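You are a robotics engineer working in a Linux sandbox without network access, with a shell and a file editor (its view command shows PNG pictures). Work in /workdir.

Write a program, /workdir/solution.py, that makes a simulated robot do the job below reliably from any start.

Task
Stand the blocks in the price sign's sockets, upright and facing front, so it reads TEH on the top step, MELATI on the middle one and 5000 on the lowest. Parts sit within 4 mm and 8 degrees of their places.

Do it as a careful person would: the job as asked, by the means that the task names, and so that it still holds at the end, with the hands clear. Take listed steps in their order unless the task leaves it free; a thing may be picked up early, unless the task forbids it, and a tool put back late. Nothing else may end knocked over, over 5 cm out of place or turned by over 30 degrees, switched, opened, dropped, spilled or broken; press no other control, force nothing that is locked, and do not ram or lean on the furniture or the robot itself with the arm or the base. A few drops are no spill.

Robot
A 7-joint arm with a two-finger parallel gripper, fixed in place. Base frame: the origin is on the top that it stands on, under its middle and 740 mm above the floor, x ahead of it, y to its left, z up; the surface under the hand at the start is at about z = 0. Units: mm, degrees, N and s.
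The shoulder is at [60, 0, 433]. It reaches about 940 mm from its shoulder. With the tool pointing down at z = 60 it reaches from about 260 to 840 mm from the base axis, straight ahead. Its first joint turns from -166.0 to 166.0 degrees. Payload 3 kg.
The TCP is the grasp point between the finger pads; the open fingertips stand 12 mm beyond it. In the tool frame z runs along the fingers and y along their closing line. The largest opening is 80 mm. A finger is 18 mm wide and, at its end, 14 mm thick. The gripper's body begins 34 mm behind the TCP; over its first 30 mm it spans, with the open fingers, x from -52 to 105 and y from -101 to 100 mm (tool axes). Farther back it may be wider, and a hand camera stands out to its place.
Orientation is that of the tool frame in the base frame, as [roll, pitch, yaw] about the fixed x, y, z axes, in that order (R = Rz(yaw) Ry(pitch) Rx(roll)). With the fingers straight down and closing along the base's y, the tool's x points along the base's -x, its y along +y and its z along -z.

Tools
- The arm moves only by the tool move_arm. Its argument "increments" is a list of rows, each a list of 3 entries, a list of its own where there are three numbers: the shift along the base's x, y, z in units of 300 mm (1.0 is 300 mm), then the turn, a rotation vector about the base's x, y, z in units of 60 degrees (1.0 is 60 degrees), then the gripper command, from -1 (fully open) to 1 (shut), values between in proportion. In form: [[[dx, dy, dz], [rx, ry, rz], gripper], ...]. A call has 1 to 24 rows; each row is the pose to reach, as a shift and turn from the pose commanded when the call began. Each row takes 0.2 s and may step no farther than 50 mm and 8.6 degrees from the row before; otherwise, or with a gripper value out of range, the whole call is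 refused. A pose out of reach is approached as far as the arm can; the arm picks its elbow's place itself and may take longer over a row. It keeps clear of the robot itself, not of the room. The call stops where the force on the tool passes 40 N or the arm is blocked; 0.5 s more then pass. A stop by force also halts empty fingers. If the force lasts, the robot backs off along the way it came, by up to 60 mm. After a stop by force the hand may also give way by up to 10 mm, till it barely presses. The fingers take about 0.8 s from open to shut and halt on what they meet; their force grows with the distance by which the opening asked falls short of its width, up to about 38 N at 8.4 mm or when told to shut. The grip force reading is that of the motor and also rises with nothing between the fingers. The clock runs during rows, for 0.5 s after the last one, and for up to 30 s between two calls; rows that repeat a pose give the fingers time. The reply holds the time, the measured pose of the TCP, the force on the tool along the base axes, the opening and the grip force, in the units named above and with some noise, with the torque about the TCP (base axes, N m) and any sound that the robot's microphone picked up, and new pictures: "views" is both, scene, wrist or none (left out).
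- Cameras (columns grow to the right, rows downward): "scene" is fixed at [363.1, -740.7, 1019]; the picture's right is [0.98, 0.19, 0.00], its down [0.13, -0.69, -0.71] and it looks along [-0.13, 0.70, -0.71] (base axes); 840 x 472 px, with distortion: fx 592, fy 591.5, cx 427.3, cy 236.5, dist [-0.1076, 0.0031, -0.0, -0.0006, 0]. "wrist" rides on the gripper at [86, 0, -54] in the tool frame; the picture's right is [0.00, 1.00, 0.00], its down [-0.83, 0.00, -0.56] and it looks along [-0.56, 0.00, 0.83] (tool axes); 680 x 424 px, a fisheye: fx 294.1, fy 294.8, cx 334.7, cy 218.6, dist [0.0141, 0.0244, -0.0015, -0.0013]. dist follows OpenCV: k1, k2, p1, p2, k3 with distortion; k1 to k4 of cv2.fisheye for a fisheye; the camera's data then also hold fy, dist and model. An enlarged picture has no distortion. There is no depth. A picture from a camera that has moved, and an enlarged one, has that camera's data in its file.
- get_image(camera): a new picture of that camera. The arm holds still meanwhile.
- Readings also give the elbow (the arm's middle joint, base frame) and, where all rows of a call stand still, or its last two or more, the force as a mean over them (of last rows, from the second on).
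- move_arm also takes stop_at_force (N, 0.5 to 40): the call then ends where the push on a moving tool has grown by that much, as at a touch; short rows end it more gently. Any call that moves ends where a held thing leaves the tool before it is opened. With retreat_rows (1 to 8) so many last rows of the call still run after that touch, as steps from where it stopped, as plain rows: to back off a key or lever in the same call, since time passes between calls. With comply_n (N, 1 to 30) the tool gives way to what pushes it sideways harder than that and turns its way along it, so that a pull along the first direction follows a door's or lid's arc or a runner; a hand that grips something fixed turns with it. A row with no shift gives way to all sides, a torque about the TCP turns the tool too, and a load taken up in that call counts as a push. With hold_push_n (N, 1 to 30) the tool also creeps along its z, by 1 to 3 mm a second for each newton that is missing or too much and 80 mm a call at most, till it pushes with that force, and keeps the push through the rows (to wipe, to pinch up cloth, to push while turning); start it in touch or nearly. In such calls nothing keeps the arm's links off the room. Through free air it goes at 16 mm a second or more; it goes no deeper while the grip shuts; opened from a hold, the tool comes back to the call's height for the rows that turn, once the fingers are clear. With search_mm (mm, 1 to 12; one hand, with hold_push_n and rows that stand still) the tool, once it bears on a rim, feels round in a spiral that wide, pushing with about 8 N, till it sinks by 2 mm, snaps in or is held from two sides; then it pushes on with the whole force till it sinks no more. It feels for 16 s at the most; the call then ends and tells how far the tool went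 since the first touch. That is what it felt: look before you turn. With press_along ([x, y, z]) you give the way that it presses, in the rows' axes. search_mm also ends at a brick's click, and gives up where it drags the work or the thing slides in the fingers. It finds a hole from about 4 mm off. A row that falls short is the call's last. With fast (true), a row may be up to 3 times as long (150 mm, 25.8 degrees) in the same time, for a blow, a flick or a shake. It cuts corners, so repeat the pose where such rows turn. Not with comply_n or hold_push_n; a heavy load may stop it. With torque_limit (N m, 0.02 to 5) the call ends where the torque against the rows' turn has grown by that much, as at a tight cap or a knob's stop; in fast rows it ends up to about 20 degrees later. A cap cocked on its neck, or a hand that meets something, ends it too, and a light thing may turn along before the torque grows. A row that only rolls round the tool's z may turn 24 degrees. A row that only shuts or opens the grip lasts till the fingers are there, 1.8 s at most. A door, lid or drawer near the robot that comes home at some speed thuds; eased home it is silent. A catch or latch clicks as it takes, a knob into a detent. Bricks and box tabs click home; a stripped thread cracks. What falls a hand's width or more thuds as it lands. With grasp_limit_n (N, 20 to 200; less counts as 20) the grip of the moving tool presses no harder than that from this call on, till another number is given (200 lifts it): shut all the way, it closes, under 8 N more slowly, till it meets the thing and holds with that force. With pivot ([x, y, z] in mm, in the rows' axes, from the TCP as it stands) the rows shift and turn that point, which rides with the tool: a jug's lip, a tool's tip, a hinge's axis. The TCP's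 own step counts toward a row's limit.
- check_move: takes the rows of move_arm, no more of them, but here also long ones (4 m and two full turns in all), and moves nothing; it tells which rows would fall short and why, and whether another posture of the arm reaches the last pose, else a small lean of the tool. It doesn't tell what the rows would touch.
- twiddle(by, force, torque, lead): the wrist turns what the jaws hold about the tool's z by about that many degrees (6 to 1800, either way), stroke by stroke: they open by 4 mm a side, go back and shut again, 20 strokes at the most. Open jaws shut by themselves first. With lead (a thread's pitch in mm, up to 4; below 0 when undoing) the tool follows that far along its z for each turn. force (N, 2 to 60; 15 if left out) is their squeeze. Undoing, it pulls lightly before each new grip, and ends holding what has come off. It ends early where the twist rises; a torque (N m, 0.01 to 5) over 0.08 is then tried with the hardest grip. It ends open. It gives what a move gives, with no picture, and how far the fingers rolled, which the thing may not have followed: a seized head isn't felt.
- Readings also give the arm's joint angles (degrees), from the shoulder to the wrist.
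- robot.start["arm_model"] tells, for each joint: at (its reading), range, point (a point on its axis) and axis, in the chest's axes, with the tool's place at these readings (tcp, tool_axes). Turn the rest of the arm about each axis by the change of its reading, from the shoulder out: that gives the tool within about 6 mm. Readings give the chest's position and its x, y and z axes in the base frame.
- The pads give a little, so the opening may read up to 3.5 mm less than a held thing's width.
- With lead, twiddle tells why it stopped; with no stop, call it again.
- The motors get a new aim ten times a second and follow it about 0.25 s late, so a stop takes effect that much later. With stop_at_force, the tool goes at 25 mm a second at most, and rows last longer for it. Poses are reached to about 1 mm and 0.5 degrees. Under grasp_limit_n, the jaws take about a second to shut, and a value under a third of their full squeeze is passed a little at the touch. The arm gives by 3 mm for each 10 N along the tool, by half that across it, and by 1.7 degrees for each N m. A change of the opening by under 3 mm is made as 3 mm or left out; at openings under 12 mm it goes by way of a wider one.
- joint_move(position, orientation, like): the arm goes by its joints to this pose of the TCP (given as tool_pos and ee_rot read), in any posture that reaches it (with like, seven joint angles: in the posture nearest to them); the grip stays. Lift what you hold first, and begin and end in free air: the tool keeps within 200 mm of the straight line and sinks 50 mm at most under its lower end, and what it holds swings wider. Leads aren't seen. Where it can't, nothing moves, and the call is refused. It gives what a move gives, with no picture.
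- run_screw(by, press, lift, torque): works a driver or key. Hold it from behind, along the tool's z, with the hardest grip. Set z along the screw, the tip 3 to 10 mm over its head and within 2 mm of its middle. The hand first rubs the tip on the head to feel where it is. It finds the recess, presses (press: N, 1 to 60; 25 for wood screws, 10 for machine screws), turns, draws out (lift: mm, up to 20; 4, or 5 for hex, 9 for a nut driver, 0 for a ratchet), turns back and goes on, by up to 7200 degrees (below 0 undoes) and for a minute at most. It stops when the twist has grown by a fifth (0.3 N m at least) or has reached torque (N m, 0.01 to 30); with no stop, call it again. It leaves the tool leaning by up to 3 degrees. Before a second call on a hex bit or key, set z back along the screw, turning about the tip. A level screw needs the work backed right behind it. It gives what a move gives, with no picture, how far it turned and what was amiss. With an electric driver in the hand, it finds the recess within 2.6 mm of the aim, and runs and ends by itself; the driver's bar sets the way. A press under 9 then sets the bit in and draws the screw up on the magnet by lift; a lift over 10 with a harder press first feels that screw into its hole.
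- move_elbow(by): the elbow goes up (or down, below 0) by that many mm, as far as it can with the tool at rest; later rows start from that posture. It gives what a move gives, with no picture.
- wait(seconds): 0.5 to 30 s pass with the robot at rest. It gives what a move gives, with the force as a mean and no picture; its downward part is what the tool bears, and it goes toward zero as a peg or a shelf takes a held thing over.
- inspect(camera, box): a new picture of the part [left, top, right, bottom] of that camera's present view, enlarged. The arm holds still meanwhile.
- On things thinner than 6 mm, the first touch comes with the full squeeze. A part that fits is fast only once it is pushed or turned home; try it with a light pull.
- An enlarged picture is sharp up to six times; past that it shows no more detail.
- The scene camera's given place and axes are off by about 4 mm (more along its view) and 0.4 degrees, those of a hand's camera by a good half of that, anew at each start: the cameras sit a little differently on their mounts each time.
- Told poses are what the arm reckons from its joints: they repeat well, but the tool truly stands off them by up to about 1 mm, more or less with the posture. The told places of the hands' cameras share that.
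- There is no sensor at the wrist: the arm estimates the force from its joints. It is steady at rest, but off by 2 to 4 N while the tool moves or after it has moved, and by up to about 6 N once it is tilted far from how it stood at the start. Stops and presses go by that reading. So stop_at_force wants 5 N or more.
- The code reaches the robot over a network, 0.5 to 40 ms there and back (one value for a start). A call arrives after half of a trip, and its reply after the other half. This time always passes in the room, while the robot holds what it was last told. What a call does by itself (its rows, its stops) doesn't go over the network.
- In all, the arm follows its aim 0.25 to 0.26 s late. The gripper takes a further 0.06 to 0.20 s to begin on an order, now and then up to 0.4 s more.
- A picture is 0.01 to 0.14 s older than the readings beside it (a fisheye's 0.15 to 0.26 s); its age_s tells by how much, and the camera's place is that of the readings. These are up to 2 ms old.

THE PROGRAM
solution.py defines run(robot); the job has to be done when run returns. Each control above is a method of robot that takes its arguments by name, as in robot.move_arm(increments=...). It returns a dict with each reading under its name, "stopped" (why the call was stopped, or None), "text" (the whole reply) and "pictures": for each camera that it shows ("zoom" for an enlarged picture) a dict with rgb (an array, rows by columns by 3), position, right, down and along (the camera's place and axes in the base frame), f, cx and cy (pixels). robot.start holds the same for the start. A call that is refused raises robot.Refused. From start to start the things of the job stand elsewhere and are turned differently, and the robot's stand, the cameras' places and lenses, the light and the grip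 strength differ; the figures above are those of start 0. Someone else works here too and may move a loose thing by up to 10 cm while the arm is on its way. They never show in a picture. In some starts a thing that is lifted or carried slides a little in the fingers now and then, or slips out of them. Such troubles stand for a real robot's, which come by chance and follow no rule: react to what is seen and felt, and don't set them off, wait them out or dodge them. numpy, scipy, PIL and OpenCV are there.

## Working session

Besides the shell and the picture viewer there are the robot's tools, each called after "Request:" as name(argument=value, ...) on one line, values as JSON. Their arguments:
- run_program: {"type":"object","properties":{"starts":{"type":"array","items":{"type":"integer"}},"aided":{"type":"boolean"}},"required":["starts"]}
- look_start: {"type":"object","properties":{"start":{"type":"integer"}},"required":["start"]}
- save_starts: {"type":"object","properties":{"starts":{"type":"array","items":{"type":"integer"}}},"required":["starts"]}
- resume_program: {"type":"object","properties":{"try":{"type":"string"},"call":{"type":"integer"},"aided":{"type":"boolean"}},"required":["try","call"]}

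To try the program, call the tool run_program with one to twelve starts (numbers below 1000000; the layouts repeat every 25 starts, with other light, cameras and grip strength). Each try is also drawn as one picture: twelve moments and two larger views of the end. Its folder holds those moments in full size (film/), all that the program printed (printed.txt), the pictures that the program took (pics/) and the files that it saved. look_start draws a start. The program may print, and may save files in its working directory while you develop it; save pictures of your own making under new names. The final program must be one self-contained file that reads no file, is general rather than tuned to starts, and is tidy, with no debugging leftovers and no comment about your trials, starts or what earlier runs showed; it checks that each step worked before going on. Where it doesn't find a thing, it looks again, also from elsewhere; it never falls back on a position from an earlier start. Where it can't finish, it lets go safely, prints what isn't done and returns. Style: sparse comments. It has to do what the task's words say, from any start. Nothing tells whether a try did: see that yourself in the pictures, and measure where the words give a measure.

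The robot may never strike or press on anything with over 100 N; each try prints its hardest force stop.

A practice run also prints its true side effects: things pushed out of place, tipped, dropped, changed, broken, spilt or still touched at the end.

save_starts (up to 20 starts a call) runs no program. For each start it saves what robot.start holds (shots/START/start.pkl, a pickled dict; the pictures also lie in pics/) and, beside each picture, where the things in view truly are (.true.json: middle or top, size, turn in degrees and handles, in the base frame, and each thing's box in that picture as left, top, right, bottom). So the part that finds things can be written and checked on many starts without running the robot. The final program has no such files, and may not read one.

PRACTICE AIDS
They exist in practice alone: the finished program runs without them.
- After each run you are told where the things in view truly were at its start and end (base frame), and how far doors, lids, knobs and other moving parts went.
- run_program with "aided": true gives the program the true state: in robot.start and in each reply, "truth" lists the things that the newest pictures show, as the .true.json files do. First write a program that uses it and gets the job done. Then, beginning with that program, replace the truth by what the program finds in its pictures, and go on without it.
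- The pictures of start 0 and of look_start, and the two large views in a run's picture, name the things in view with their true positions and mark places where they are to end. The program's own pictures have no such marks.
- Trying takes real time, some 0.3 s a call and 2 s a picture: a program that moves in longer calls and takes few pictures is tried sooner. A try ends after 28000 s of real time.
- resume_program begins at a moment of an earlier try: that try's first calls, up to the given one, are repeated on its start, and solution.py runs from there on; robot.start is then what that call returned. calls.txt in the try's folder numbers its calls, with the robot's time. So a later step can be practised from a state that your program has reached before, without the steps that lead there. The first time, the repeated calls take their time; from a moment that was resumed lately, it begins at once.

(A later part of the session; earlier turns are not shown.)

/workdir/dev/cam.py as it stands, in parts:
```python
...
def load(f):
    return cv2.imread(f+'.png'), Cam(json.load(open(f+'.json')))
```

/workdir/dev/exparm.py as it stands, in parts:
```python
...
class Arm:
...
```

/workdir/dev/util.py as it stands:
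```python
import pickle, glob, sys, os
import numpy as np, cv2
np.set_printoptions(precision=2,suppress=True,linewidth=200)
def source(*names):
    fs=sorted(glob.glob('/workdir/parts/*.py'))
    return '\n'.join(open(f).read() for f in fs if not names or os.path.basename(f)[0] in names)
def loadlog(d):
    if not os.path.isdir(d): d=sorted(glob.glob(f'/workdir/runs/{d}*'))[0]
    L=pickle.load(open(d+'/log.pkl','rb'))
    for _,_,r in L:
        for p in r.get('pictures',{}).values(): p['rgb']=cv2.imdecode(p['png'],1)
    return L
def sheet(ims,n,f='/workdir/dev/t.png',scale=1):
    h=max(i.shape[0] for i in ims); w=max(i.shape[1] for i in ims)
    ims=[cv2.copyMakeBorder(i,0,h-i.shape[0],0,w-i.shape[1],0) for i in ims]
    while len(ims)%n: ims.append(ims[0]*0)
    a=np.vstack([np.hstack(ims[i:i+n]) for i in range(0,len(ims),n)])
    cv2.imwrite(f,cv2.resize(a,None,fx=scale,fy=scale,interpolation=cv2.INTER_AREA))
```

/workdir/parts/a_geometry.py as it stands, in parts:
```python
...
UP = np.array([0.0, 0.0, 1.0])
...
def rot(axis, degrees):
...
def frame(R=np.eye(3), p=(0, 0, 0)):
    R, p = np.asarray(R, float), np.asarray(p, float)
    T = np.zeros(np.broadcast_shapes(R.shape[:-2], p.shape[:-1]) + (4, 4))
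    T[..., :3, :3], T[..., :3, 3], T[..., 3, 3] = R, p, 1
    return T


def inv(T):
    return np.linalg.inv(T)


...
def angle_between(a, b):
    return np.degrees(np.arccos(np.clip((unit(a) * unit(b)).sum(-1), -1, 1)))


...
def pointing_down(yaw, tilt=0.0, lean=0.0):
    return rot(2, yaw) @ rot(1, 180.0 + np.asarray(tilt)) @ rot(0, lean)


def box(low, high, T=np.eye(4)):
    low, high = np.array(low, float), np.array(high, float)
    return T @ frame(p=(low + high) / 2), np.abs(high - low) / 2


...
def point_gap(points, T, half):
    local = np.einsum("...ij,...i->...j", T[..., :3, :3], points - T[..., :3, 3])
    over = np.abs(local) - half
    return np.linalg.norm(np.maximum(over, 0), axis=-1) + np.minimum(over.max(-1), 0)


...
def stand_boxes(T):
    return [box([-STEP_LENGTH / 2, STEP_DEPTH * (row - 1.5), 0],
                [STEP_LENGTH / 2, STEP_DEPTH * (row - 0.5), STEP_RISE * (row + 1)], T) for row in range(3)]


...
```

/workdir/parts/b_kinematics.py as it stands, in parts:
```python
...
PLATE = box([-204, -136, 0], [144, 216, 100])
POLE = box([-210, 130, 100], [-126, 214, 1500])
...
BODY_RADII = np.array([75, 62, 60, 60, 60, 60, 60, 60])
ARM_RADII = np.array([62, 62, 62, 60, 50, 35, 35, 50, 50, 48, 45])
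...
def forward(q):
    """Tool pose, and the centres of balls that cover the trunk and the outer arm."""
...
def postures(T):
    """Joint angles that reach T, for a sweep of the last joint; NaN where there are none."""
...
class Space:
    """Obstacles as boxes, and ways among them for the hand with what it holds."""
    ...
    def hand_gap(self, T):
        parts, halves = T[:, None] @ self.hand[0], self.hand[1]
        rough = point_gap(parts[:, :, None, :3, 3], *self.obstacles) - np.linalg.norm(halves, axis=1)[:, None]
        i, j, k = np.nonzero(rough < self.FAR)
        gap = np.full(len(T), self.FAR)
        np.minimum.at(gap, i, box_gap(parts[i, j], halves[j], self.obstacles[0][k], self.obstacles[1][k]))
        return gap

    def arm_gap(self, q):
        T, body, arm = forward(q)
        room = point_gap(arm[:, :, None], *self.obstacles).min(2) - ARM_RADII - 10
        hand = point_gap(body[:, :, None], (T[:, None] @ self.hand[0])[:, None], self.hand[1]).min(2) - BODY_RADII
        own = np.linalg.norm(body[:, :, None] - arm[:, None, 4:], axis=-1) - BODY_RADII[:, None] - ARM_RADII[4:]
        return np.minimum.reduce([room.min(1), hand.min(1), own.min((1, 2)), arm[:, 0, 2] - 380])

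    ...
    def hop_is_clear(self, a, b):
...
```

Request:
resume_program(try="runs/007_start0", call=85)

```text
start 0: the program ran to its end; ended at 142 s after 29 calls; force stops 0; side effects: sign block10 is still touched; picture: runs/009_start0/film.png
truly, at the start (base frame, mm): stepped sign stand middle [315.0, 190.0, 45.0], turned -90.0 degrees; letter block middle [251.0, -78.0, 31.0], turned -87.0 degrees; letter block middle [244.0, 452.0, 31.0], turned -94.0 degrees; letter block middle [333.0, -16.0, 31.0], turned -87.0 degrees; letter block middle [333.0, 503.0, 31.0], turned -94.0 degrees; letter block middle [341.0, -190.0, 31.0], turned -87.0 degrees; letter block middle [252.0, 568.0, 31.0], turned -94.0 degrees; letter block middle [253.0, -136.0, 31.0], turned -87.0 degrees; letter block middle [324.0, 388.0, 31.0], turned -94.0 degrees; letter block middle [336.0, -74.0, 31.0], turned -87.0 degrees; number block middle [337.0, 561.0, 31.0], turned -94.0 degrees; number block middle [248.0, 510.0, 31.0], turned -94.0 degrees; number block middle [256.0, -194.0, 31.0], turned -87.0 degrees; number block middle [329.0, 446.0, 31.0], turned -94.0 degrees; teal letter tray middle [291.0, 478.0, 7.0], turned -94.0 degrees; green t-shirt middle [267.0, 753.0, 37.0], its own corners (two of the hem, then the upper outer ends) [[257.0, 669.0, 2.0], [239.0, 759.0, 2.0], [368.0, 769.0, 1.0], [192.0, 695.0, 1.0]], the middle of its top edge [336.0, 840.0, 7.0], 17% lying open
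truly, at the end (base frame, mm): stepped sign stand middle [315.0, 190.0, 45.0], turned -90.0 degrees; letter block middle [251.0, -78.0, 31.0], turned -87.0 degrees; letter block middle [244.0, 452.0, 31.0], turned -94.0 degrees; letter block middle [333.0, -16.0, 31.0], turned -87.0 degrees; letter block middle [333.0, 503.0, 31.0], turned -94.0 degrees; letter block middle [341.0, -190.0, 31.0], turned -87.0 degrees; letter block middle [252.0, 568.0, 31.0], turned -94.0 degrees; letter block middle [253.0, -136.0, 31.0], turned -87.0 degrees; letter block middle [324.0, 388.0, 31.0], turned -94.0 degrees; letter block middle [336.0, -74.0, 31.0], turned -87.0 degrees; number block middle [257.0, 247.0, 41.0], turned -90.0 degrees; number block middle [366.0, 190.0, 122.0], turned 0.0 degrees; number block middle [256.0, -194.0, 31.0], turned -87.0 degrees; number block middle [257.0, 209.0, 41.0], turned -90.0 degrees; teal letter tray middle [291.0, 478.0, 7.0], turned -94.0 degrees; blue letter tray middle [297.0, -105.0, 7.0], turned -87.0 degrees
.0 max 1.3 zmin 227 qerr 21 dq 81 dt 2.6 None
swing ok [460. 100. 230.] [-77.  20.  84. 152. -39.  32. -48.] tilt 0.1 0.0 max 5.9 zmin 199 qerr 0 dq 58 dt 2.3 None
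mid ok [460. 100. 230.] [-39.   1.  53. 154.  -1.  25. -75.] tilt 0.1 0.0 max 4.0 zmin 210 qerr 3 dq 38 dt 1.8 None
swing ok [460. 100. 230.] [-78.  31.  85. 150. -53.  40. -39.] tilt 0.3 0.0 max 6.8 zmin 202 qerr 1 dq 51 dt 2.0 None
mid ok [460. 100. 230.] [-39.   1.  53. 154.  -1.  25. -75.] tilt 0.2 0.0 max 7.1 zmin 200 qerr 1 dq 50 dt 2.0 None
swing ok [460. 100. 230.] [-80.  49.  86. 148. -68.  54. -30.] tilt 0.2 0.0 max 13.6 zmin 185 qerr 2 dq 67 dt 2.6 None
mid ok [460. 100. 230.] [-39.   1.  53. 154.  -1.  25. -75.] tilt 0.2 0.0 max 13.1 zmin 184 qerr 1 dq 66 dt 2.6 None
swing ok [460. 100. 230.] [-80.  49.  86. 148. -68.  54. -30.] tilt 0.3 0.0 max 13.4 zmin 184 qerr 2 dq 66 dt 2.7 None
mid ok [460. 100. 230.] [-39.   1.  53. 154.  -1.  25. -75.] tilt 0.0 0.0 max 13.1 zmin 185 qerr 3 dq 65 dt 2.6 None
 ok [400. 250. 260.] [  32.   -3.    4.  152.    0.   31. -144.] tilt 0.4 0.0 max 1.1 zmin 231 qerr 7 dq 74 dt 2.7 None
tilt ok [400. 250. 260.] [ -29.  -14.   71.  162.   -2.    8. -135.] tilt 0.1 20.0 max 20.0 zmin 260 qerr 2 dq 60 dt 2.4 None
tilt ok [400. 250. 260.] [ -30.   18.   61.  134.    0.   63. -147.] tilt 19.9 30.0 max 30.0 zmin 252 qerr 0 dq 55 dt 2.0 None
tilt ok [400. 250. 260.] [  32.   -3.    4.  152.    0.   31. -144.] tilt 30.3 0.0 max 30.3 zmin 228 qerr 2 dq 62 dt 2.4 None
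up ok [450. -20. 200.] [  -2.    3.   -1.  158.    0.   19. -183.] tilt 0.2 0.0 max 0.2 zmin 200 qerr 2 dq 39 dt 1.7 None
low ok [450. -20.  80.] [  -3.   28.    0.  152.    0.   -0. -183.] tilt 0.1 0.0 max 0.2 zmin 80 qerr 3 dq 25 dt 1.4 None
low ok [450. -20.  60.] [  -3.   33.    0.  150.    0.   -3. -183.] tilt 0.1 0.0 max 0.1 zmin 60 qerr 3 dq 4 dt 0.9 None
low ok [450. -20.  50.] [  -3.   35.    0.  149.    0.   -4. -183.] tilt 0.2 0.0 max 0.2 zmin 50 qerr 4 dq 3 dt 0.7 None
up ok [450. -20. 200.] [  -2.    3.   -1.  158.    0.   19. -183.] tilt 0.1 0.0 max 0.4 zmin 50 qerr 2 dq 31 dt 1.6 None
over stand ok [365. 190. 170.] [  29.    6.    3.  163.   -2.   11. -147.] tilt 0.1 0.0 max 0.1 zmin 170 qerr 3 dq 36 dt 1.6 None
over stand ok [365. 190. 150.] [  31.   11.    1.  162.   -1.    7. -147.] tilt 0.1 0.0 max 0.2 zmin 150 qerr 0 dq 5 dt 0.9 None
over stand ok [365. 190. 140.] [  31.   13.    1.  161.   -1.    5. -147.] tilt 0.1 0.0 max 0.1 zmin 140 qerr 1 dq 2 dt 0.7 None
real 104 s, cpu 0 s
```

```bash
cd /workdir && cat runs/009_start0/printed.txt | head -20; echo ------; cat runs/008_start0/printed.txt; echo -----; cat runs/007_start0/printed.txt | tail -60
```

```text
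step ok [257. 171. 135.] [  6.  12.  15. 168. -82.   3. -78.] tilt 10.0 0.0 max 10.0 zmin 135 qerr 1 dq 66 dt 2.6 None
   REFUSED joint_move it found no way there; nothing moved
step no [257. 171. 135.] [ 79.  25. -53. 161. -99. -20. -51.] tilt 0.1 0.0 max 3.2 zmin 119
step ok [257. 171. 135.] [  65.   21.  -39.  157. -115.  -14.  -36.] tilt 0.1 0.0 max 2.2 zmin 127 qerr 1 dq 59 dt 2.4 None
step ok [257. 171. 135.] [  55.   20.  -26.  152. -136.  -13.  -12.] tilt 0.2 0.0 max 0.4 zmin 135 qerr 3 dq 24 dt 1.2 None
step ok [257. 171. 135.] [  47.   20.  -13.  149. -159.  -12.   15.] tilt 0.3 0.0 max 0.6 zmin 135 qerr 10 dq 30 dt 1.3 None
step ok [257. 171. 135.] [  65.   21.  -39.  157. -115.  -14.  -36.] tilt 0.2 0.0 max 1.1 zmin 134 qerr 1 dq 41 dt 1.8 None
step ok [257. 171. 135.] [  6.  12.  15. 168. -82.   3. -78.] tilt 0.1 0.0 max 2.2 zmin 127 qerr 1 dq 60 dt 2.4 None
out ok [400. 150. 230.] [  25.   -5.   -1.  161.   -0.   24. -156.] tilt 0.3 0.0 max 8.7 zmin 135 qerr 0 dq 83 dt 3.1 None
mid ok [460. 100. 230.] [-39.   1.  53. 154.  -1.  25. -75.] tilt 0.1 0.0 max 1.3 zmin 227 qerr 21 dq 81 dt 2.6 None
swing ok [460. 100. 230.] [-77.  20.  84. 152. -39.  32. -48.] tilt 0.1 0.0 max 5.9 zmin 199 qerr 0 dq 58 dt 2.3 None
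mid ok [460. 100. 230.] [-39.   1.  53. 154.  -1.  25. -75.] tilt 0.1 0.0 max 4.0 zmin 210 qerr 3 dq 38 dt 1.8 None
swing ok [460. 100. 230.] [-78.  31.  85. 150. -53.  40. -39.] tilt 0.3 0.0 max 6.8 zmin 202 qerr 1 dq 51 dt 2.0 None
mid ok [460. 100. 230.] [-39.   1.  53. 154.  -1.  25. -75.] tilt 0.2 0.0 max 7.1 zmin 200 qerr 1 dq 50 dt 2.0 None
swing ok [460. 100. 230.] [-80.  49.  86. 148. -68.  54. -30.] tilt 0.2 0.0 max 13.6 zmin 185 qerr 2 dq 67 dt 2.6 None
mid ok [460. 100. 230.] [-39.   1.  53. 154.  -1.  25. -75.] tilt 0.2 0.0 max 13.1 zmin 184 qerr 1 dq 66 dt 2.6 None
swing ok [460. 100. 230.] [-80.  49.  86. 148. -68.  54. -30.] tilt 0.3 0.0 max 13.4 zmin 184 qerr 2 dq 66 dt 2.7 None
mid ok [460. 100. 230.] [-39.   1.  53. 154.  -1.  25. -75.] tilt 0.0 0.0 max 13.1 zmin 185 qerr 3 dq 65 dt 2.6 None
 ok [400. 250. 260.] [  32.   -3.    4.  152.    0.   31. -144.] tilt 0.4 0.0 max 1.1 zmin 231 qerr 7 dq 74 dt 2.7 None
tilt ok [400. 250. 260.] [ -29.  -14.   71.  162.   -2.    8. -135.] tilt 0.1 20.0 max 20.0 zmin 260 qerr 2 dq 60 dt 2.4 None
------
h 62 86
   REFUSED joint_move it found no way there; nothing moved
  no [257. 171. 125.] [  45.   22.  -10.  148. -159.  -11.  105.]
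   REFUSED joint_move it found no way there; nothing moved
  no [257. 171. 125.] [  49.   22.  -20.  152. -137.  -11.   78.]
   REFUSED joint_move it found no way there; nothing moved
  no [257. 171. 125.] [  58.   20.  -33.  160. -102.  -11.   39.]
  ok [257. 171. 125.] [ 47.  17. -24. 165. -84.  -7.  18.] [ 45.8  16.6 -22.8 165.1 -85.8  -6.4  19.6] dq 47 dt 2.2 None
  ok [325.6  281.67 193.57] [ 51.   4.  -9. 161. -37.   8. -12.] [ 48.7   4.4  -6.6 160.5 -36.7   8.7 -11.9] dq 49 dt 2.0 None
  ok [257. 171. 125.] [ 27.  16.  29. 170.  61.  -9. -96.] [ 28.4  15.8  27.9 170.1  61.9  -8.4 -96. ] dq 98 dt 3.5 None
  ok [325.6  281.67 193.57] [ 51.   4.  -9. 161. -37.   8. -12.] [ 51.2   4.3  -9.2 160.5 -37.8   8.7 -11.1] dq 98 dt 3.4 None
  ok [257. 171. 125.] [ 114.   23.  -48.  165.   95.   17. -117.] [ 109.7   22.1  -44.3  165.1   94.8   15.  -117.5] dq 133 dt 4.9 None
  ok [325.6  281.67 193.57] [ 51.   4.  -9. 161. -37.   8. -12.] [ 52.1   4.4 -10.  160.6 -36.2   8.3 -12.4] dq 131 dt 4.9 None
   REFUSED joint_move it found no way there; nothing moved
  no [257. 171. 125.] [  26.   21.   31.  159.  109.  -11. -144.]
   REFUSED joint_move it found no way there; nothing moved
  no [257. 171. 125.] [  31.   21.   24.  154.  128.  -11. -165.]
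   REFUSED joint_move it found no way there; nothing moved
  no [257. 171. 125.] [  35.   22.   14.  149.  150.  -11. -192.]
h 90 52
   REFUSED joint_move it found no way there; nothing moved
  no [257. 171. 153.] [  53.   17.  -18.  149. -159.  -15.  105.]
   REFUSED joint_move it found no way there; nothing moved
  no [257. 171. 153.] [  61.   18.  -29.  151. -146.  -16.   90.]
   REFUSED joint_move it found no way there; nothing moved
  no [257. 171. 153.] [  69.   19.  -40.  154. -133.  -17.   75.]
   REFUSED joint_move it found no way there; nothing moved
  no [257. 171. 153.] [  79.   21.  -52.  157. -119.  -19.   60.]
   REFUSED joint_move it found no way there; nothing moved
  no [257. 171. 153.] [ -11.   29.   66.  160.  104.  -27. -144.]
   REFUSED joint_move it found no way there; nothing moved
  no [257. 171. 153.] [   1.   22.   54.  157.  117.  -20. -156.]
   REFUSED joint_move it found no way there; nothing moved
  no [257. 171. 153.] [  11.   19.   42.  154.  131.  -17. -171.]
   REFUSED joint_move it found no way there; nothing moved
  no [257. 171. 153.] [  20.   18.   31.  152.  144.  -16. -186.]
   REFUSED joint_move it found no way there; nothing moved
  no [257. 171. 153.] [  28.   17.   20.  150.  157.  -15. -201.]
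every row is in reach
{'stopped': None, 'text': "would fall short: row 1 (row 1: the arm would meet the robot's body; short by 111.0 mm and 0.0 degrees; no clear posture reaches the last pose from here)", 'would fall short': "row 1 (row 1: the arm would meet the robot's body; short by 111.0 mm and 0.0 degrees; no clear posture reaches the last pose from here)", 'pictures': {}}
real 44 s, cpu 0 s
-----
  down [-0.04 -0.08 -0.4   0.11  0.09  0.35] [-0.2, -2.1, 0.4]
  grip 16.0 37.9 [-0.2, -2.0, 0.8] 38.9
  up [-0.04 -0.28  0.4   0.21  0.08 -0.25] 16.0
  hop dq 16 dt 1.4 err [ 0.47  0.4   0.47  0.17  0.16 -0.06] qerr 0.8 [ 57.  31.   3. 124.  -3.  25. -24.]
  hop dq 44 dt 1.9 err [ 0.4 -0.1  0.2 -0.  -0.1 -0.3] qerr 1.8 [ 52.  14.   0. 168.   1.  -2. -39.]
  over [-0.3  0.4 -0.1  0.  -0.1  0.2] 16.0
  low [-0.3  0.  -0.3  0.  -0.1  0.2]
  low [ 0.6  0.1  0.5 -0.1  0.4 -0.3]
  low [-0.4 -0.2 -0.7  0.  -0.1  0.2]
  insert [-0.1  0.1  0.4  0.  -0.1  0.2] [0.4, -1.1, -1.1] [-1.0, 0.2, 0.6]
  placed [257.0, 247.0, 41.0] -90.0 0 [257. 247.  45.] [([315.0, 190.0, 45.0], -90.0)]
== socket 1 0 side -1 0 [328.54 445.7   31.  ] call 51
  hop dq 24 dt 1.8 err [ 0.11  0.15 -0.19 -0.18  0.18  0.17] qerr 1.5 [ 58.  21.  -1. 143.   0.  15. -30.]
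  hop dq 12 dt 1.1 err [-0.14  0.7  -0.1  -0.19  0.11  0.25] qerr 1.3 [ 59.  31.  -0. 131.   0.  18. -27.]
  hover [ 0.06 -0.4  -0.5  -0.   -0.   -0.25]
  truth [329.0, 446.0, 31.0] -94.0
  down [ 0.16  0.1   0.6  -0.   -0.   -0.25] [-0.7, -1.1, 0.3]
  grip 16.0 37.7 [-0.8, -0.9, 0.4] 60.0
  up [-0.44  0.1   0.4  -0.   -0.   -0.25] 16.0
  hop dq 18 dt 1.5 err [ 0.06  0.09  0.41  0.3   0.06 -0.15] qerr 0.8 [ 57.  13.  -3. 145.  -6.  21. -27.]
  hop dq 26 dt 1.6 err [-0.6 -0.3 -0.2 -0.   0.  -0.1] qerr 0.4 [ 49.  14. -10. 171. -30.  -5. -21.]
  over [ 0.   0.   0.  -0.1 -0.1 -0.2] 16.0
  low [ 0.7  0.9  0.  -0.  -0.   0.3]
  low [ 0.2  0.   0.2 -0.1  0.  -0.2]
  low [-1.   0.   0.   0.2  0.1  0.2]
  insert [ 0.5 -0.5 -0.4  0.2  0.1  0.2] [0.3, 0.2, -1.3] [1.4, -0.2, -1.0]
  placed [257.0, 209.0, 41.0] -90.0 0 [257. 209.  45.] [([315.0, 190.0, 45.0], -90.0)]
== socket 2 0 side -1 0 [248.08 509.84  31.  ] call 75
  hop dq 32 dt 2.7 err [-0.16 -0.59 -0.11 -0.05 -0.09  0.11] qerr 1.7 [ 65.  24.  -3. 139.  -7.  18. -18.]
  hop dq 13 dt 1.1 err [ 0.02 -0.44  0.5  -0.22 -0.28 -0.05] qerr 1.5 [ 69.  33.   1. 126.  -1.  21. -15.]
  hover [ 0.32  0.06 -0.7   0.32  0.28  0.05]
  truth [248.0, 510.0, 31.0] -94.0
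  down [-0.18  0.76  0.5  -0.18  0.21  0.05] [0.4, 0.9, -1.1]
  grip 16.0 38.5 [0.4, 0.8, -0.8] 83.0
  up [-0.18 -0.44  0.2   0.07 -0.41  0.05] 16.0
  hop dq 34 dt 2.0 err [ 0.08  0.1   0.62 -0.1  -0.02  0.12] qerr 0.6 [ 52.   5. -10. 161. -37.   8. -12.]
   REFUSED joint_move it found no way there; nothing moved
real 144 s, cpu 3 s
Traceback (most recent call last):
  File "solution.py", line 415, in run
    _run(LOG)
    ~~~~^^^^^
  File "solution.py", line 377, in run
    a.travel(space(16,b,inv(G)),q2); print('  over',a.line(seg2[0]),a.state['grip_width']); a.snap('over')
    ~~~~~~~~^^^^^^^^^^^^^^^^^^^^^^^
  File "solution.py", line 310, in travel
    s.state=s.robot.joint_move(position=T[:3,3].tolist(),orientation=Rotation.from_matrix(T[:3,:3]).as_euler('xyz',degrees=True).tolist(),like=w.tolist())
            ~~~~~~~~~~~~~~~~~~^^^^^^^^^^^^^^^^^^^^^^^^^^^^^^^^^^^^^^^^^^^^^^^^^^^^^^^^^^^^^^^^^^^^^^^^^^^^^^^^^^^^^^^^^^^^^^^^^^^^^^^^^^^^^^^^^^^^^^^^^^^^
  File "solution.py", line 402, in call
    r = f(**kw)
Refused: it found no way there; nothing moved
```

```bash
cd /workdir && cat > dev/jm.py <<'EOF'
import sys; sys.path.insert(0,'/workdir/dev')
from util import *
exec(source('a','b'))
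h=[52,5,-10,161,-37,8,-12]; 
cases=[]
for w in ([45,22,-10,148,-159,-11,105],[49,22,-20,152,-137,-11,78],[58,20,-33,160,-102,-11,39],[26,21,31,159,109,-11,-144],[31,21,24,154,128,-11,-165],[35,22,14,149,150,-11,-192],[53,17,-18,149,-159,-15,105],[61,18,-29,151,-146,-16,90],[69,19,-40,154,-133,-17,75],[79,21,-52,157,-119,-19,60],[-11,29,66,160,104,-27,-144],[1,22,54,157,117,-20,-156],[11,19,42,154,131,-17,-171],[20,18,31,152,144,-16,-186],[28,17,20,150,157,-15,-201]): cases.append((0,h,w))
cases.append((0,[6,12,15,168,-82,3,-78],[79,25,-53,161,-99,-20,-51]))
for d in ('007','008','009'):
    L=loadlog(d); q=None
    for n,kw,r in L:
        if n=='joint_move': cases.append((1,q,r['joint angles']))
        if 'joint angles' in r: q=r['joint angles']
stand=frame(rot(2,-90),[315,190,0])
held=inv(frame(pointing_down(180),[0,0,18]))
S=Space(stand_boxes(stand),16,held); P=Space([PLATE],16,held); S.FAR=P.FAR=200
for ok,a,b in cases:
    q=np.linspace(np.array(a,float),np.array(b,float),40); T,body,arm=forward(q); p=T[:,:3,3]
    hand = (point_gap(body[:, :, None], (T[:, None] @ S.hand[0])[:, None], S.hand[1]).min(2) - BODY_RADII).min(1)
    own = (np.linalg.norm(body[:, :, None] - arm[:, None, 4:], axis=-1) - BODY_RADII[:, None] - ARM_RADII[4:]).min((1,2))
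    ast=np.linalg.norm(p - np.linspace(p[0], p[-1], len(p)), axis=1).max()
    t=angle_between(T[:,:3,2],-UP)
    if ok and hand.min()>110: continue
    print(ok,np.array(b).round(),'hand %.0f/%.0f own %.0f/%.0f astray %.0f sink %.0f tilt %.0f stand %.0f plate %.0f elbowz %.0f'%(hand.min(),hand[-1],own.min(),own[-1],ast,min(p[0,2],p[-1,2])-p[:,2].min(),t.max(),S.hand_gap(T).min(),P.hand_gap(T).min(),arm[:,0,2].min()))
EOF
python dev/jm.py
```

```text
0 [  45   22  -10  148 -159  -11  105] hand 89/89 own 97/152 astray 55 sink 0 tilt 13 stand 24 plate 60 elbowz 692
0 [  49   22  -20  152 -137  -11   78] hand 84/84 own 96/130 astray 42 sink 0 tilt 12 stand 22 plate 57 elbowz 690
0 [  58   20  -33  160 -102  -11   39] hand 92/92 own 62/62 astray 22 sink 0 tilt 10 stand 21 plate 58 elbowz 696
0 [  26   21   31  159  109  -11 -144] hand 83/83 own 102/150 astray 67 sink 0 tilt 10 stand 4 plate 55 elbowz 713
0 [  31   21   24  154  128  -11 -165] hand 87/87 own 102/155 astray 85 sink 0 tilt 11 stand 3 plate 57 elbowz 709
0 [  35   22   14  149  150  -11 -192] hand 90/90 own 102/158 astray 107 sink 0 tilt 12 stand 1 plate 56 elbowz 701
0 [  53   17  -18  149 -159  -15  105] hand 92/92 own 96/150 astray 63 sink 0 tilt 14 stand 46 plate 79 elbowz 707
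0 [  61   18  -29  151 -146  -16   90] hand 90/90 own 96/138 astray 55 sink 0 tilt 14 stand 40 plate 76 elbowz 703
0 [  69   19  -40  154 -133  -17   75] hand 87/87 own 85/104 astray 46 sink 0 tilt 13 stand 35 plate 74 elbowz 700
0 [  79   21  -52  157 -119  -19   60] hand 88/88 own 63/68 astray 37 sink 2 tilt 12 stand 29 plate 73 elbowz 694
0 [ -11   29   66  160  104  -27 -144] hand 89/89 own 102/109 astray 72 sink 12 tilt 13 stand 6 plate 65 elbowz 717
0 [   1   22   54  157  117  -20 -156] hand 90/90 own 102/121 astray 82 sink 3 tilt 13 stand 16 plate 72 elbowz 724
0 [  11   19   42  154  131  -17 -171] hand 90/90 own 102/131 astray 96 sink 1 tilt 14 stand 21 plate 76 elbowz 724
0 [  20   18   31  152  144  -16 -186] hand 85/85 own 102/138 astray 109 sink 0 tilt 15 stand 22 plate 74 elbowz 720
0 [  28   17   20  150  157  -15 -201] hand 87/87 own 102/147 astray 121 sink 0 tilt 15 stand 24 plate 75 elbowz 718
0 [ 79  25 -53 161 -99 -20 -51] hand 84/88 own 38/38 astray 23 sink 15 tilt 3 stand 24 plate 69 elbowz 680
1 [ -46.   -8.    0.  164. -141.  -18.   95.] hand 59/59 own 68/91 astray 120 sink 0 tilt 25 stand 81 plate 137 elbowz 757
1 [ 36.  26.  -1. 129. -44.  14.  15.] hand 60/377 own 92/181 astray 133 sink 0 tilt 24 stand 93 plate 158 elbowz 679
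1 [ 46.  17. -23. 165. -86.  -6.  20.] hand 88/88 own 49/49 astray 16 sink 0 tilt 10 stand 21 plate 58 elbowz 708
1 [ 49.   4.  -7. 160. -37.   9. -12.] hand 88/205 own 49/104 astray 16 sink 0 tilt 10 stand 21 plate 58 elbowz 708
1 [ 28.  16.  28. 170.  62.  -8. -96.] hand 88/88 own 103/103 astray 34 sink 0 tilt 10 stand 21 plate 58 elbowz 724
1 [ 51.   4.  -9. 160. -38.   9. -11.] hand 88/204 own 103/103 astray 34 sink 0 tilt 10 stand 21 plate 58 elbowz 724
1 [ 110.   22.  -44.  165.   95.   15. -118.] hand 86/86 own 103/104 astray 22 sink 1 tilt 10 stand 18 plate 58 elbowz 689
1 [ 52.   4. -10. 161. -36.   8. -12.] hand 86/204 own 104/104 astray 21 sink 0 tilt 10 stand 19 plate 58 elbowz 689
1 [  6.  12.  15. 168. -80.   3. -79.] hand 98/98 own 42/42 astray 17 sink 0 tilt 10 stand 21 plate 78 elbowz 728
1 [  64.   21.  -38.  157. -116.  -14.  -36.] hand 93/96 own 42/75 astray 14 sink 7 tilt 2 stand 23 plate 73 elbowz 694
1 [  56.   20.  -27.  153. -134.  -13.  -15.] hand 96/97 own 75/121 astray 2 sink 0 tilt 0 stand 30 plate 80 elbowz 694
1 [  50.   20.  -17.  150. -151.  -12.    5.] hand 96/97 own 121/144 astray 2 sink 0 tilt 0 stand 29 plate 80 elbowz 695
1 [  66.   21.  -40.  157. -115.  -15.  -36.] hand 92/95 own 73/73 astray 8 sink 1 tilt 1 stand 28 plate 80 elbowz 693
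1 [  7.  12.  14. 168. -83.   3. -77.] hand 92/96 own 46/46 astray 14 sink 8 tilt 2 stand 23 plate 73 elbowz 693
1 [  25.   -5.   -2.  162.   -0.   24. -156.] hand 96/220 own 46/128 astray 35 sink 0 tilt 9 stand 14 plate 80 elbowz 727
```

```bash
cd /workdir && cat > dev/exp5.py <<'EOF'
def run(robot):
    a=Arm.__new__(Arm); a.robot=robot; a.state=robot.start
    def jm(w,tag=''):
        w=np.array(w,float); T=forward(w)[0]; t0=a.state['t']; dq=np.abs(w-a.q).max(); q0=a.q
        TT=forward(np.linspace(a.q,w,30))[0]; t=angle_between(TT[:,:3,2],-UP); i='tilt %.1f %.1f max %.1f zmin %.0f'%(t[0],t[-1],t.max(),TT[:,2,3].min())
        try: a.state=robot.joint_move(position=T[:3,3].tolist(),orientation=Rotation.from_matrix(T[:3,:3]).as_euler('xyz',degrees=True).tolist(),like=list(map(float,w)))
        except robot.Refused as e: print(tag,'NO',q0.round(),w.round(),i); return False
        print(tag,'ok',q0.round(),w.round(),i,'qerr %.0f dq %.0f dt %.1f'%(np.abs(a.q-w).max(),dq,a.state['t']-t0),a.state['stopped']); return True
    h=a.q
    def at(j7,z=125):
        Q=postures(frame(pointing_down(90),[257,171,z])); Q=Q[np.isfinite(Q[:,0])]; Q=Q[(np.abs(Q[:,0]-45)<40)&(Q[:,1]>0)&(Q[:,4]<0)]
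        return Q[(np.abs(Q[:,6]-j7)+.01*np.abs(Q[:,0]-45)).argmin()]
    for j7 in (18,27,39,57,78,105): jm(at(j7),'step')
    jm(h,'back')
    jm(h,'back')
    for j7 in (27,33,39,78):
        if jm(at(j7),'direct'): jm(h,'back')
    w=at(78)
    for f in (.5,.75,.9):
        if jm(h+f*(w-h),'part %.2f'%f):
            jm(w,'rest'); jm(h,'back')
EOF
cat parts/a_geometry.py parts/b_kinematics.py dev/exparm.py dev/exp5.py dev/log.py > solution.py; python - <<'EOF'
import pickle
s=pickle.load(open('/workdir/shots/0/start.pkl','rb'))
print(s['arm_model'])
EOF
```

```text
{'at': [59.32, 5.05, 1.99, 133.06, -0.27, 41.89, 61.47], 'range': [[-164.0, 164.0], [-99.0, 99.0], [-164.0, 164.0], [6.0, 174.0], [-164.0, 164.0], [-33.0, 179.0], [-209.0, 119.0]], 'point': [[60.0, 0.0, 0.0], [60.0, 0.0, 0.0], [74.2, 23.9, 314.8], [113.6, 96.0, 307.6], [265.6, 375.1, 76.8], [265.6, 375.1, 76.8], [307.6, 452.5, -30.2]], 'axis': [[0.0, 0.0, 1.0], [-0.8601, 0.5102, 0.0], [0.0449, 0.0757, 0.9961], [-0.8772, 0.4802, 0.0031], [0.3186, 0.5868, -0.7444], [-0.8788, 0.4771, 0.0], [0.0001, 0.0001, -1.0]], 'slides': [False, False, False, False, False, False, False], 'tcp': [307.6, 452.5, -130.2], 'tool_axes': [[-1.0, -0.0005, -0.0001], [-0.0005, 1.0, 0.0001], [0.0001, 0.0001, -1.0]]}
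```

Request:
resume_program(try="runs/007_start0", call=85)

```text
start 0: the program ran to its end; ended at 108 s after 25 calls; force stops 0; side effects: sign block10 is still touched; picture: runs/010_start0/film.png
truly, at the start (base frame, mm): stepped sign stand middle [315.0, 190.0, 45.0], turned -90.0 degrees; letter block middle [251.0, -78.0, 31.0], turned -87.0 degrees; letter block middle [244.0, 452.0, 31.0], turned -94.0 degrees; letter block middle [333.0, -16.0, 31.0], turned -87.0 degrees; letter block middle [333.0, 503.0, 31.0], turned -94.0 degrees; letter block middle [341.0, -190.0, 31.0], turned -87.0 degrees; letter block middle [252.0, 568.0, 31.0], turned -94.0 degrees; letter block middle [253.0, -136.0, 31.0], turned -87.0 degrees; letter block middle [324.0, 388.0, 31.0], turned -94.0 degrees; letter block middle [336.0, -74.0, 31.0], turned -87.0 degrees; number block middle [337.0, 561.0, 31.0], turned -94.0 degrees; number block middle [248.0, 510.0, 31.0], turned -94.0 degrees; number block middle [256.0, -194.0, 31.0], turned -87.0 degrees; number block middle [329.0, 446.0, 31.0], turned -94.0 degrees; teal letter tray middle [291.0, 478.0, 7.0], turned -94.0 degrees; green t-shirt middle [267.0, 753.0, 37.0], its own corners (two of the hem, then the upper outer ends) [[257.0, 669.0, 2.0], [239.0, 759.0, 2.0], [368.0, 769.0, 1.0], [192.0, 695.0, 1.0]], the middle of its top edge [336.0, 840.0, 7.0], 17% lying open
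truly, at the end (base frame, mm): stepped sign stand middle [315.0, 190.0, 45.0], turned -90.0 degrees; letter block middle [251.0, -78.0, 31.0], turned -87.0 degrees; letter block middle [244.0, 452.0, 31.0], turned -94.0 degrees; letter block middle [333.0, -16.0, 31.0], turned -87.0 degrees; letter block middle [333.0, 503.0, 31.0], turned -94.0 degrees; letter block middle [341.0, -190.0, 31.0], turned -87.0 degrees; letter block middle [252.0, 568.0, 31.0], turned -94.0 degrees; letter block middle [253.0, -136.0, 31.0], turned -87.0 degrees; letter block middle [324.0, 388.0, 31.0], turned -94.0 degrees; letter block middle [336.0, -74.0, 31.0], turned -87.0 degrees; number block middle [257.0, 170.0, 107.0], turned -90.0 degrees; number block middle [256.0, -194.0, 31.0], turned -87.0 degrees; number block middle [257.0, 209.0, 41.0], turned -90.0 degrees; blue letter tray middle [297.0, -105.0, 7.0], turned -87.0 degrees; teal letter tray middle [291.0, 478.0, 7.0], turned -94.0 degrees
.  31.] [ 51.   4.  -9. 161. -37.   8. -12.] tilt 0.1 10.0 max 10.2 zmin 125
direct ok [ 65.  22. -40. 162. -94. -14.  31.] [ 62.  21. -37. 162. -96. -12.  33.] tilt 0.1 0.0 max 0.1 zmin 125 qerr 2 dq 3 dt 0.9 None
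   REFUSED joint_move it found no way there; nothing moved
back NO [ 63.  21. -38. 162. -94. -13.  31.] [ 51.   4.  -9. 161. -37.   8. -12.] tilt 0.1 10.0 max 10.2 zmin 125
direct ok [ 63.  21. -38. 162. -94. -13.  31.] [  58.   20.  -33.  160. -102.  -11.   39.] tilt 0.1 0.0 max 0.1 zmin 125 qerr 6 dq 8 dt 0.8 None
   REFUSED joint_move it found no way there; nothing moved
back NO [ 60.  20. -35. 162. -97. -12.  33.] [ 51.   4.  -9. 161. -37.   8. -12.] tilt 0.1 10.0 max 10.3 zmin 124
direct ok [ 60.  20. -35. 162. -97. -12.  33.] [  49.   22.  -20.  152. -137.  -11.   78.] tilt 0.1 0.0 max 0.8 zmin 124 qerr 1 dq 45 dt 1.6 None
   REFUSED joint_move it found no way there; nothing moved
back NO [  49.   22.  -20.  152. -137.  -10.   78.] [ 51.   4.  -9. 161. -37.   8. -12.] tilt 0.1 10.0 max 12.4 zmin 125
part 0.50 ok [  49.   22.  -20.  152. -137.  -10.   78.] [ 50.  13. -15. 156. -87.  -1.  33.] tilt 0.1 11.5 max 11.5 zmin 125 qerr 1 dq 50 dt 1.9 None
rest ok [ 49.  13. -14. 156. -88.  -1.  34.] [  49.   22.  -20.  152. -137.  -11.   78.] tilt 11.5 0.0 max 11.5 zmin 125 qerr 8 dq 49 dt 1.8 None
   REFUSED joint_move it found no way there; nothing moved
back NO [  52.   22.  -24.  153. -130.  -11.   70.] [ 51.   4.  -9. 161. -37.   8. -12.] tilt 0.3 10.0 max 12.1 zmin 125
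part 0.75 ok [  52.   22.  -24.  153. -130.  -11.   70.] [  50.   17.  -17.  154. -112.   -6.   55.] tilt 0.3 7.2 max 7.2 zmin 125 qerr 1 dq 18 dt 1.3 None
rest ok [  49.   17.  -17.  154. -112.   -6.   56.] [  49.   22.  -20.  152. -137.  -11.   78.] tilt 7.3 0.0 max 7.3 zmin 125 qerr 2 dq 24 dt 1.4 None
   REFUSED joint_move it found no way there; nothing moved
back NO [  49.   21.  -20.  152. -136.  -10.   76.] [ 51.   4.  -9. 161. -37.   8. -12.] tilt 0.2 10.0 max 12.4 zmin 125
part 0.90 ok [  49.   21.  -20.  152. -136.  -10.   76.] [  50.   20.  -19.  153. -127.   -9.   69.] tilt 0.2 3.2 max 3.2 zmin 125 qerr 8 dq 9 dt 0.8 None
rest ok [  50.   20.  -18.  151. -133.   -9.   76.] [  49.   22.  -20.  152. -137.  -11.   78.] tilt 3.3 0.0 max 3.3 zmin 125 qerr 3 dq 4 dt 0.9 None
   REFUSED joint_move it found no way there; nothing moved
back NO [  50.   22.  -21.  152. -134.  -11.   75.] [ 51.   4.  -9. 161. -37.   8. -12.] tilt 0.3 10.0 max 12.3 zmin 125
real 45 s, cpu 0 s
```

```bash
cd /workdir && cat runs/010_start0/printed.txt | head -14; cat > dev/jm.py <<'EOF'
import sys,re; sys.path.insert(0,'/workdir/dev')
from util import *
from scipy.spatial.transform import Slerp
exec(source('a','b'))
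h=[52,5,-10,161,-37,8,-12]; 
cases=[]
for w in ([45,22,-10,148,-159,-11,105],[49,22,-20,152,-137,-11,78],[58,20,-33,160,-102,-11,39],[26,21,31,159,109,-11,-144],[35,22,14,149,150,-11,-192],[53,17,-18,149,-159,-15,105],[79,21,-52,157,-119,-19,60],[-11,29,66,160,104,-27,-144],[28,17,20,150,157,-15,-201],[65,22,-40,162,-94,-14,31]): cases.append((0,h,w))
cases.append((0,[6,12,15,168,-82,3,-78],[79,25,-53,161,-99,-20,-51]))
for d in ('007','008','009','010'):
    L=loadlog(d); q=None
    for n,kw,r in L:
        if n=='joint_move': cases.append((int(d)+(0 if r['grip_width']<20 else 100),q,r['joint angles']))
        if 'joint angles' in r: q=r['joint angles']
for ok,a,b in cases:
    a=np.array(a,float); b=np.array(b,float)
    q=np.linspace(a,b,40); T,body,arm=forward(q); p=T[:,:3,3]
    R=Slerp([0,1],Rotation.from_matrix(T[[0,-1],:3,:3]))(np.linspace(0,1,40)).as_matrix()
    dev=angle_between(R[:,:,2],T[:,:3,2]).max()
    t=angle_between(T[:,:3,2],-UP)
    if ok and dev<3: continue
    print(ok,a.round(),b.round(),'dev %.1f tilt %.1f %.1f max %.1f'%(dev,t[0],t[-1],t.max()),'z',p[[0,-1],2].round(),p[:,2].min().round(),'r %.0f'%np.hypot(p[:,0]-60,p[:,1]).min())
EOF
python dev/jm.py
```

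```text
step ok [ 51.   4.  -9. 161. -37.   8. -12.] [ 47.  17. -24. 165. -84.  -7.  18.] tilt 10.0 0.0 max 10.0 zmin 125 qerr 2 dq 47 dt 1.9 None
step ok [ 48.  17. -25. 165. -85.  -7.  20.] [ 68.  22. -43. 162. -92. -15.  30.] tilt 0.2 0.0 max 0.4 zmin 123 qerr 3 dq 20 dt 1.3 None
step ok [ 66.  22. -41. 163. -90. -14.  27.] [  58.   20.  -33.  160. -102.  -11.   39.] tilt 0.2 0.0 max 0.2 zmin 125 qerr 12 dq 12 dt 1.1 None
step ok [ 66.  21. -41. 163. -90. -14.  27.] [  53.   21.  -27.  156. -119.  -11.   57.] tilt 0.3 0.0 max 0.7 zmin 125 qerr 3 dq 30 dt 1.3 None
step ok [  55.   21.  -30.  157. -116.  -11.   54.] [  49.   22.  -20.  152. -137.  -11.   78.] tilt 0.3 0.0 max 0.4 zmin 125 qerr 9 dq 24 dt 1.2 None
step ok [  52.   22.  -24.  153. -129.  -11.   69.] [  45.   22.  -10.  148. -159.  -11.  105.] tilt 0.2 0.0 max 0.6 zmin 125 qerr 18 dq 36 dt 1.4 None
   REFUSED joint_move it found no way there; nothing moved
back NO [  49.   22.  -18.  150. -144.  -11.   87.] [ 51.   4.  -9. 161. -37.   8. -12.] tilt 0.3 10.0 max 12.8 zmin 125
   REFUSED joint_move it found no way there; nothing moved
back NO [  49.   22.  -18.  150. -144.  -11.   87.] [ 51.   4.  -9. 161. -37.   8. -12.] tilt 0.3 10.0 max 12.8 zmin 125
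direct ok [  49.   22.  -18.  150. -144.  -11.   87.] [ 68.  22. -43. 162. -92. -15.  30.] tilt 0.3 0.0 max 2.1 zmin 124 qerr 3 dq 57 dt 2.0 None
   REFUSED joint_move it found no way there; nothing moved
back NO [ 65.  22. -40. 162. -94. -14.  31.] [ 51.   4.  -9. 161. -37.   8. -12.] tilt 0.1 10.0 max 10.2 zmin 125
direct ok [ 65.  22. -40. 162. -94. -14.  31.] [ 62.  21. -37. 162. -96. -12.  33.] tilt 0.1 0.0 max 0.1 zmin 125 qerr 2 dq 3 dt 0.9 None
0 [ 52.   5. -10. 161. -37.   8. -12.] [  45.   22.  -10.  148. -159.  -11.  105.] dev 8.2 tilt 9.5 0.2 max 12.9 z [188. 126.] 126.0 r 262
0 [ 52.   5. -10. 161. -37.   8. -12.] [  49.   22.  -20.  152. -137.  -11.   78.] dev 6.9 tilt 9.5 0.9 max 11.8 z [188. 124.] 124.0 r 256
0 [ 52.   5. -10. 161. -37.   8. -12.] [  58.   20.  -33.  160. -102.  -11.   39.] dev 3.9 tilt 9.5 0.7 max 10.2 z [188. 127.] 127.0 r 266
0 [ 52.   5. -10. 161. -37.   8. -12.] [  26.   21.   31.  159.  109.  -11. -144.] dev 7.2 tilt 9.5 0.9 max 9.5 z [188. 123.] 123.0 r 254
0 [ 52.   5. -10. 161. -37.   8. -12.] [  35.   22.   14.  149.  150.  -11. -192.] dev 9.1 tilt 9.5 0.3 max 12.4 z [188. 126.] 126.0 r 263
0 [ 52.   5. -10. 161. -37.   8. -12.] [  53.   17.  -18.  149. -159.  -15.  105.] dev 10.1 tilt 9.5 0.8 max 14.4 z [188. 155.] 155.0 r 267
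0 [ 52.   5. -10. 161. -37.   8. -12.] [  79.   21.  -52.  157. -119.  -19.   60.] dev 6.8 tilt 9.5 0.3 max 11.8 z [188. 153.] 151.0 r 261
0 [ 52.   5. -10. 161. -37.   8. -12.] [ -11.   29.   66.  160.  104.  -27. -144.] dev 10.3 tilt 9.5 0.3 max 12.6 z [188. 154.] 142.0 r 262
0 [ 52.   5. -10. 161. -37.   8. -12.] [  28.   17.   20.  150.  157.  -15. -201.] dev 11.7 tilt 9.5 0.1 max 15.5 z [188. 154.] 154.0 r 260
0 [ 52.   5. -10. 161. -37.   8. -12.] [ 65.  22. -40. 162. -94. -14.  31.] dev 3.4 tilt 9.5 0.2 max 9.8 z [188. 124.] 124.0 r 261
0 [  6.  12.  15. 168. -82.   3. -78.] [ 79.  25. -53. 161. -99. -20. -51.] dev 3.3 tilt 0.1 0.1 max 3.3 z [136. 135.] 120.0 r 249
107 [ 59.   5.   2. 133.  -0.  42.  62.] [ 10. -22.  -0. 139.   0.  77.  -0.] dev 3.9 tilt 0.0 14.7 max 14.7 z [303. 430.] 303.0 r 370
107 [ 60.  17.   6. 133.  -3.  30.  72.] [ 34.  -9.   3. 165.  18.  42.  21.] dev 4.1 tilt 0.3 20.2 max 20.2 z [216. 219.] 216.0 r 289
107 [ 34.  -9.   3. 165.  18.  42.  21.] [ 40.  -9.  -4. 166. -28.  39. -30.] dev 3.3 tilt 20.1 20.0 max 20.1 z [220. 219.] 218.0 r 286
107 [ 40. -10.  -4. 166. -27.  39. -30.] [ -46.   -8.    0.  164. -141.  -18.   95.] dev 19.1 tilt 20.0 15.0 max 25.0 z [219. 240.] 219.0 r 254
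107 [ -46.   -8.    0.  163. -141.  -18.   95.] [ 36.  26.  -1. 129. -44.  14.  15.] dev 8.3 tilt 15.1 17.3 max 24.4 z [240. 171.] 171.0 r 255
8 [ 49.   4.  -7. 160. -37.   9. -12.] [ 28.  16.  28. 170.  62.  -8. -96.] dev 5.4 tilt 9.9 0.2 max 9.9 z [194. 124.] 124.0 r 261
8 [ 28.  16.  28. 170.  62.  -8. -96.] [ 51.   4.  -9. 160. -38.   9. -11.] dev 5.3 tilt 0.2 10.3 max 10.3 z [124. 194.] 124.0 r 261
8 [ 51.   4.  -9. 160. -38.   9. -11.] [ 110.   22.  -44.  165.   95.   15. -118.] dev 9.4 tilt 10.3 0.3 max 10.3 z [194. 125.] 124.0 r 261
8 [ 110.   22.  -44.  165.   95.   15. -118.] [ 52.   4. -10. 161. -36.   8. -12.] dev 9.1 tilt 0.3 10.1 max 10.1 z [125. 194.] 124.0 r 261
9 [ 51.   4.  -9. 161. -37.   8. -12.] [  6.  12.  15. 168. -80.   3. -79.] dev 4.5 tilt 10.0 0.1 max 10.0 z [194. 135.] 135.0 r 261
9 [  7.  12.  14. 168. -83.   3. -77.] [  25.   -5.   -2.  162.   -0.   24. -156.] dev 8.7 tilt 0.3 0.1 max 8.6 z [135. 230.] 135.0 r 261
9 [-18.   0.  32. 154.  -0.  26. -76.] [-77.  20.  84. 152. -40.  32. -48.] dev 5.9 tilt 0.1 0.1 max 5.8 z [230. 230.] 199.0 r 393
9 [-77.  20.  84. 152. -40.  32. -48.] [-42.   1.  56. 154.  -2.  25. -74.] dev 3.8 tilt 0.1 0.3 max 3.7 z [230. 230.] 212.0 r 401
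9 [-42.   1.  56. 154.  -2.  25. -74.] [-78.  30.  85. 150. -52.  39. -40.] dev 6.7 tilt 0.3 0.2 max 6.6 z [230. 231.] 203.0 r 393
9 [-78.  30.  85. 150. -52.  39. -40.] [-40.   1.  54. 154.  -2.  26. -75.] dev 6.9 tilt 0.2 0.2 max 7.0 z [231. 230.] 201.0 r 391
9 [-40.   1.  54. 154.  -2.  26. -75.] [-80.  47.  86. 148. -67.  53. -31.] dev 12.9 tilt 0.2 0.2 max 12.9 z [230. 230.] 186.0 r 370
9 [-80.  47.  86. 148. -67.  53. -31.] [-40.   1.  54. 154.  -2.  25. -74.] dev 12.9 tilt 0.2 0.3 max 12.7 z [230. 230.] 186.0 r 371
9 [-40.   1.  54. 154.  -2.  25. -74.] [-80.  47.  86. 148. -67.  53. -31.] dev 12.8 tilt 0.3 0.0 max 12.7 z [230. 230.] 186.0 r 371
9 [-80.  47.  86. 148. -67.  53. -31.] [-42.   1.  56. 154.  -2.  26. -75.] dev 12.5 tilt 0.0 0.4 max 12.6 z [230. 231.] 188.0 r 372
9 [ -30.   18.   61.  134.    1.   64. -147.] [  30.   -3.    6.  152.    1.   32. -144.] dev 5.3 tilt 30.3 0.2 max 30.3 z [260. 260.] 229.0 r 412
```

```bash
cd /workdir && cat > dev/exp5.py <<'EOF'
def run(robot):
    import pickle
    a=Arm.__new__(Arm); a.robot=robot; a.state=robot.start; data=[]
    def jm(w,depth=0):
        w=np.array(w,float); T=forward(w)[0]; q0=a.q
        try: a.state=robot.joint_move(position=T[:3,3].tolist(),orientation=Rotation.from_matrix(T[:3,:3]).as_euler('xyz',degrees=True).tolist(),like=list(map(float,w)))
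        except robot.Refused as e:
            data.append((0,q0,w)); print(' '*depth,'NO',q0.round(),w.round())
            if depth>3: return False
            return jm((q0+w)/2,depth+1) and jm(w,depth+1)
        data.append((1,q0,w)); print(' '*depth,'ok',q0.round(),w.round(),a.state['stopped']); return True
    h=a.q
    Q=postures(frame(pointing_down(90),[257,171,125])); Q=Q[np.isfinite(Q[:,0])]; Q=Q[(np.abs(Q[:,0]-45)<40)&(Q[:,1]>0)&(Q[:,4]<0)]
    w=Q[(np.abs(Q[:,6]-78)+.01*np.abs(Q[:,0]-45)).argmin()]
    jm(w); jm(h)
    stand=frame(rot(2,-90),[315,190,0]); S=Space(stand_boxes(stand)+[PLATE,POLE,box([-2000,-2000,-100],[2000,2000,60])],16,inv(frame(pointing_down(180),[0,0,18])))
    rng=np.random.default_rng(0); n=0
    while n<45:
        p=[rng.uniform(200,340),rng.uniform(-150,350),rng.uniform(125,200)]
        Q=postures(frame(pointing_down(rng.uniform(0,360),rng.choice([0,0,10,-10,20])),p)); Q=Q[np.isfinite(Q[:,0])]
        Q=Q[(Q[:,1]>-20)&(np.abs(Q[:,2])<70)]
        if not len(Q): continue
        w=Q[rng.integers(len(Q))]
        if S.arm_gap(w[None])[0]<10 or S.hand_gap(forward(w[None])[0])[0]<20 or np.abs(w-a.q).max()>130 or not S.hop_is_clear(a.q,w): continue
        n+=1; jm(w)
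    pickle.dump(data,open('hops.pkl','wb'))
EOF
cat parts/a_geometry.py parts/b_kinematics.py dev/exparm.py dev/exp5.py dev/log.py > solution.py
```

```text
(no output)
```

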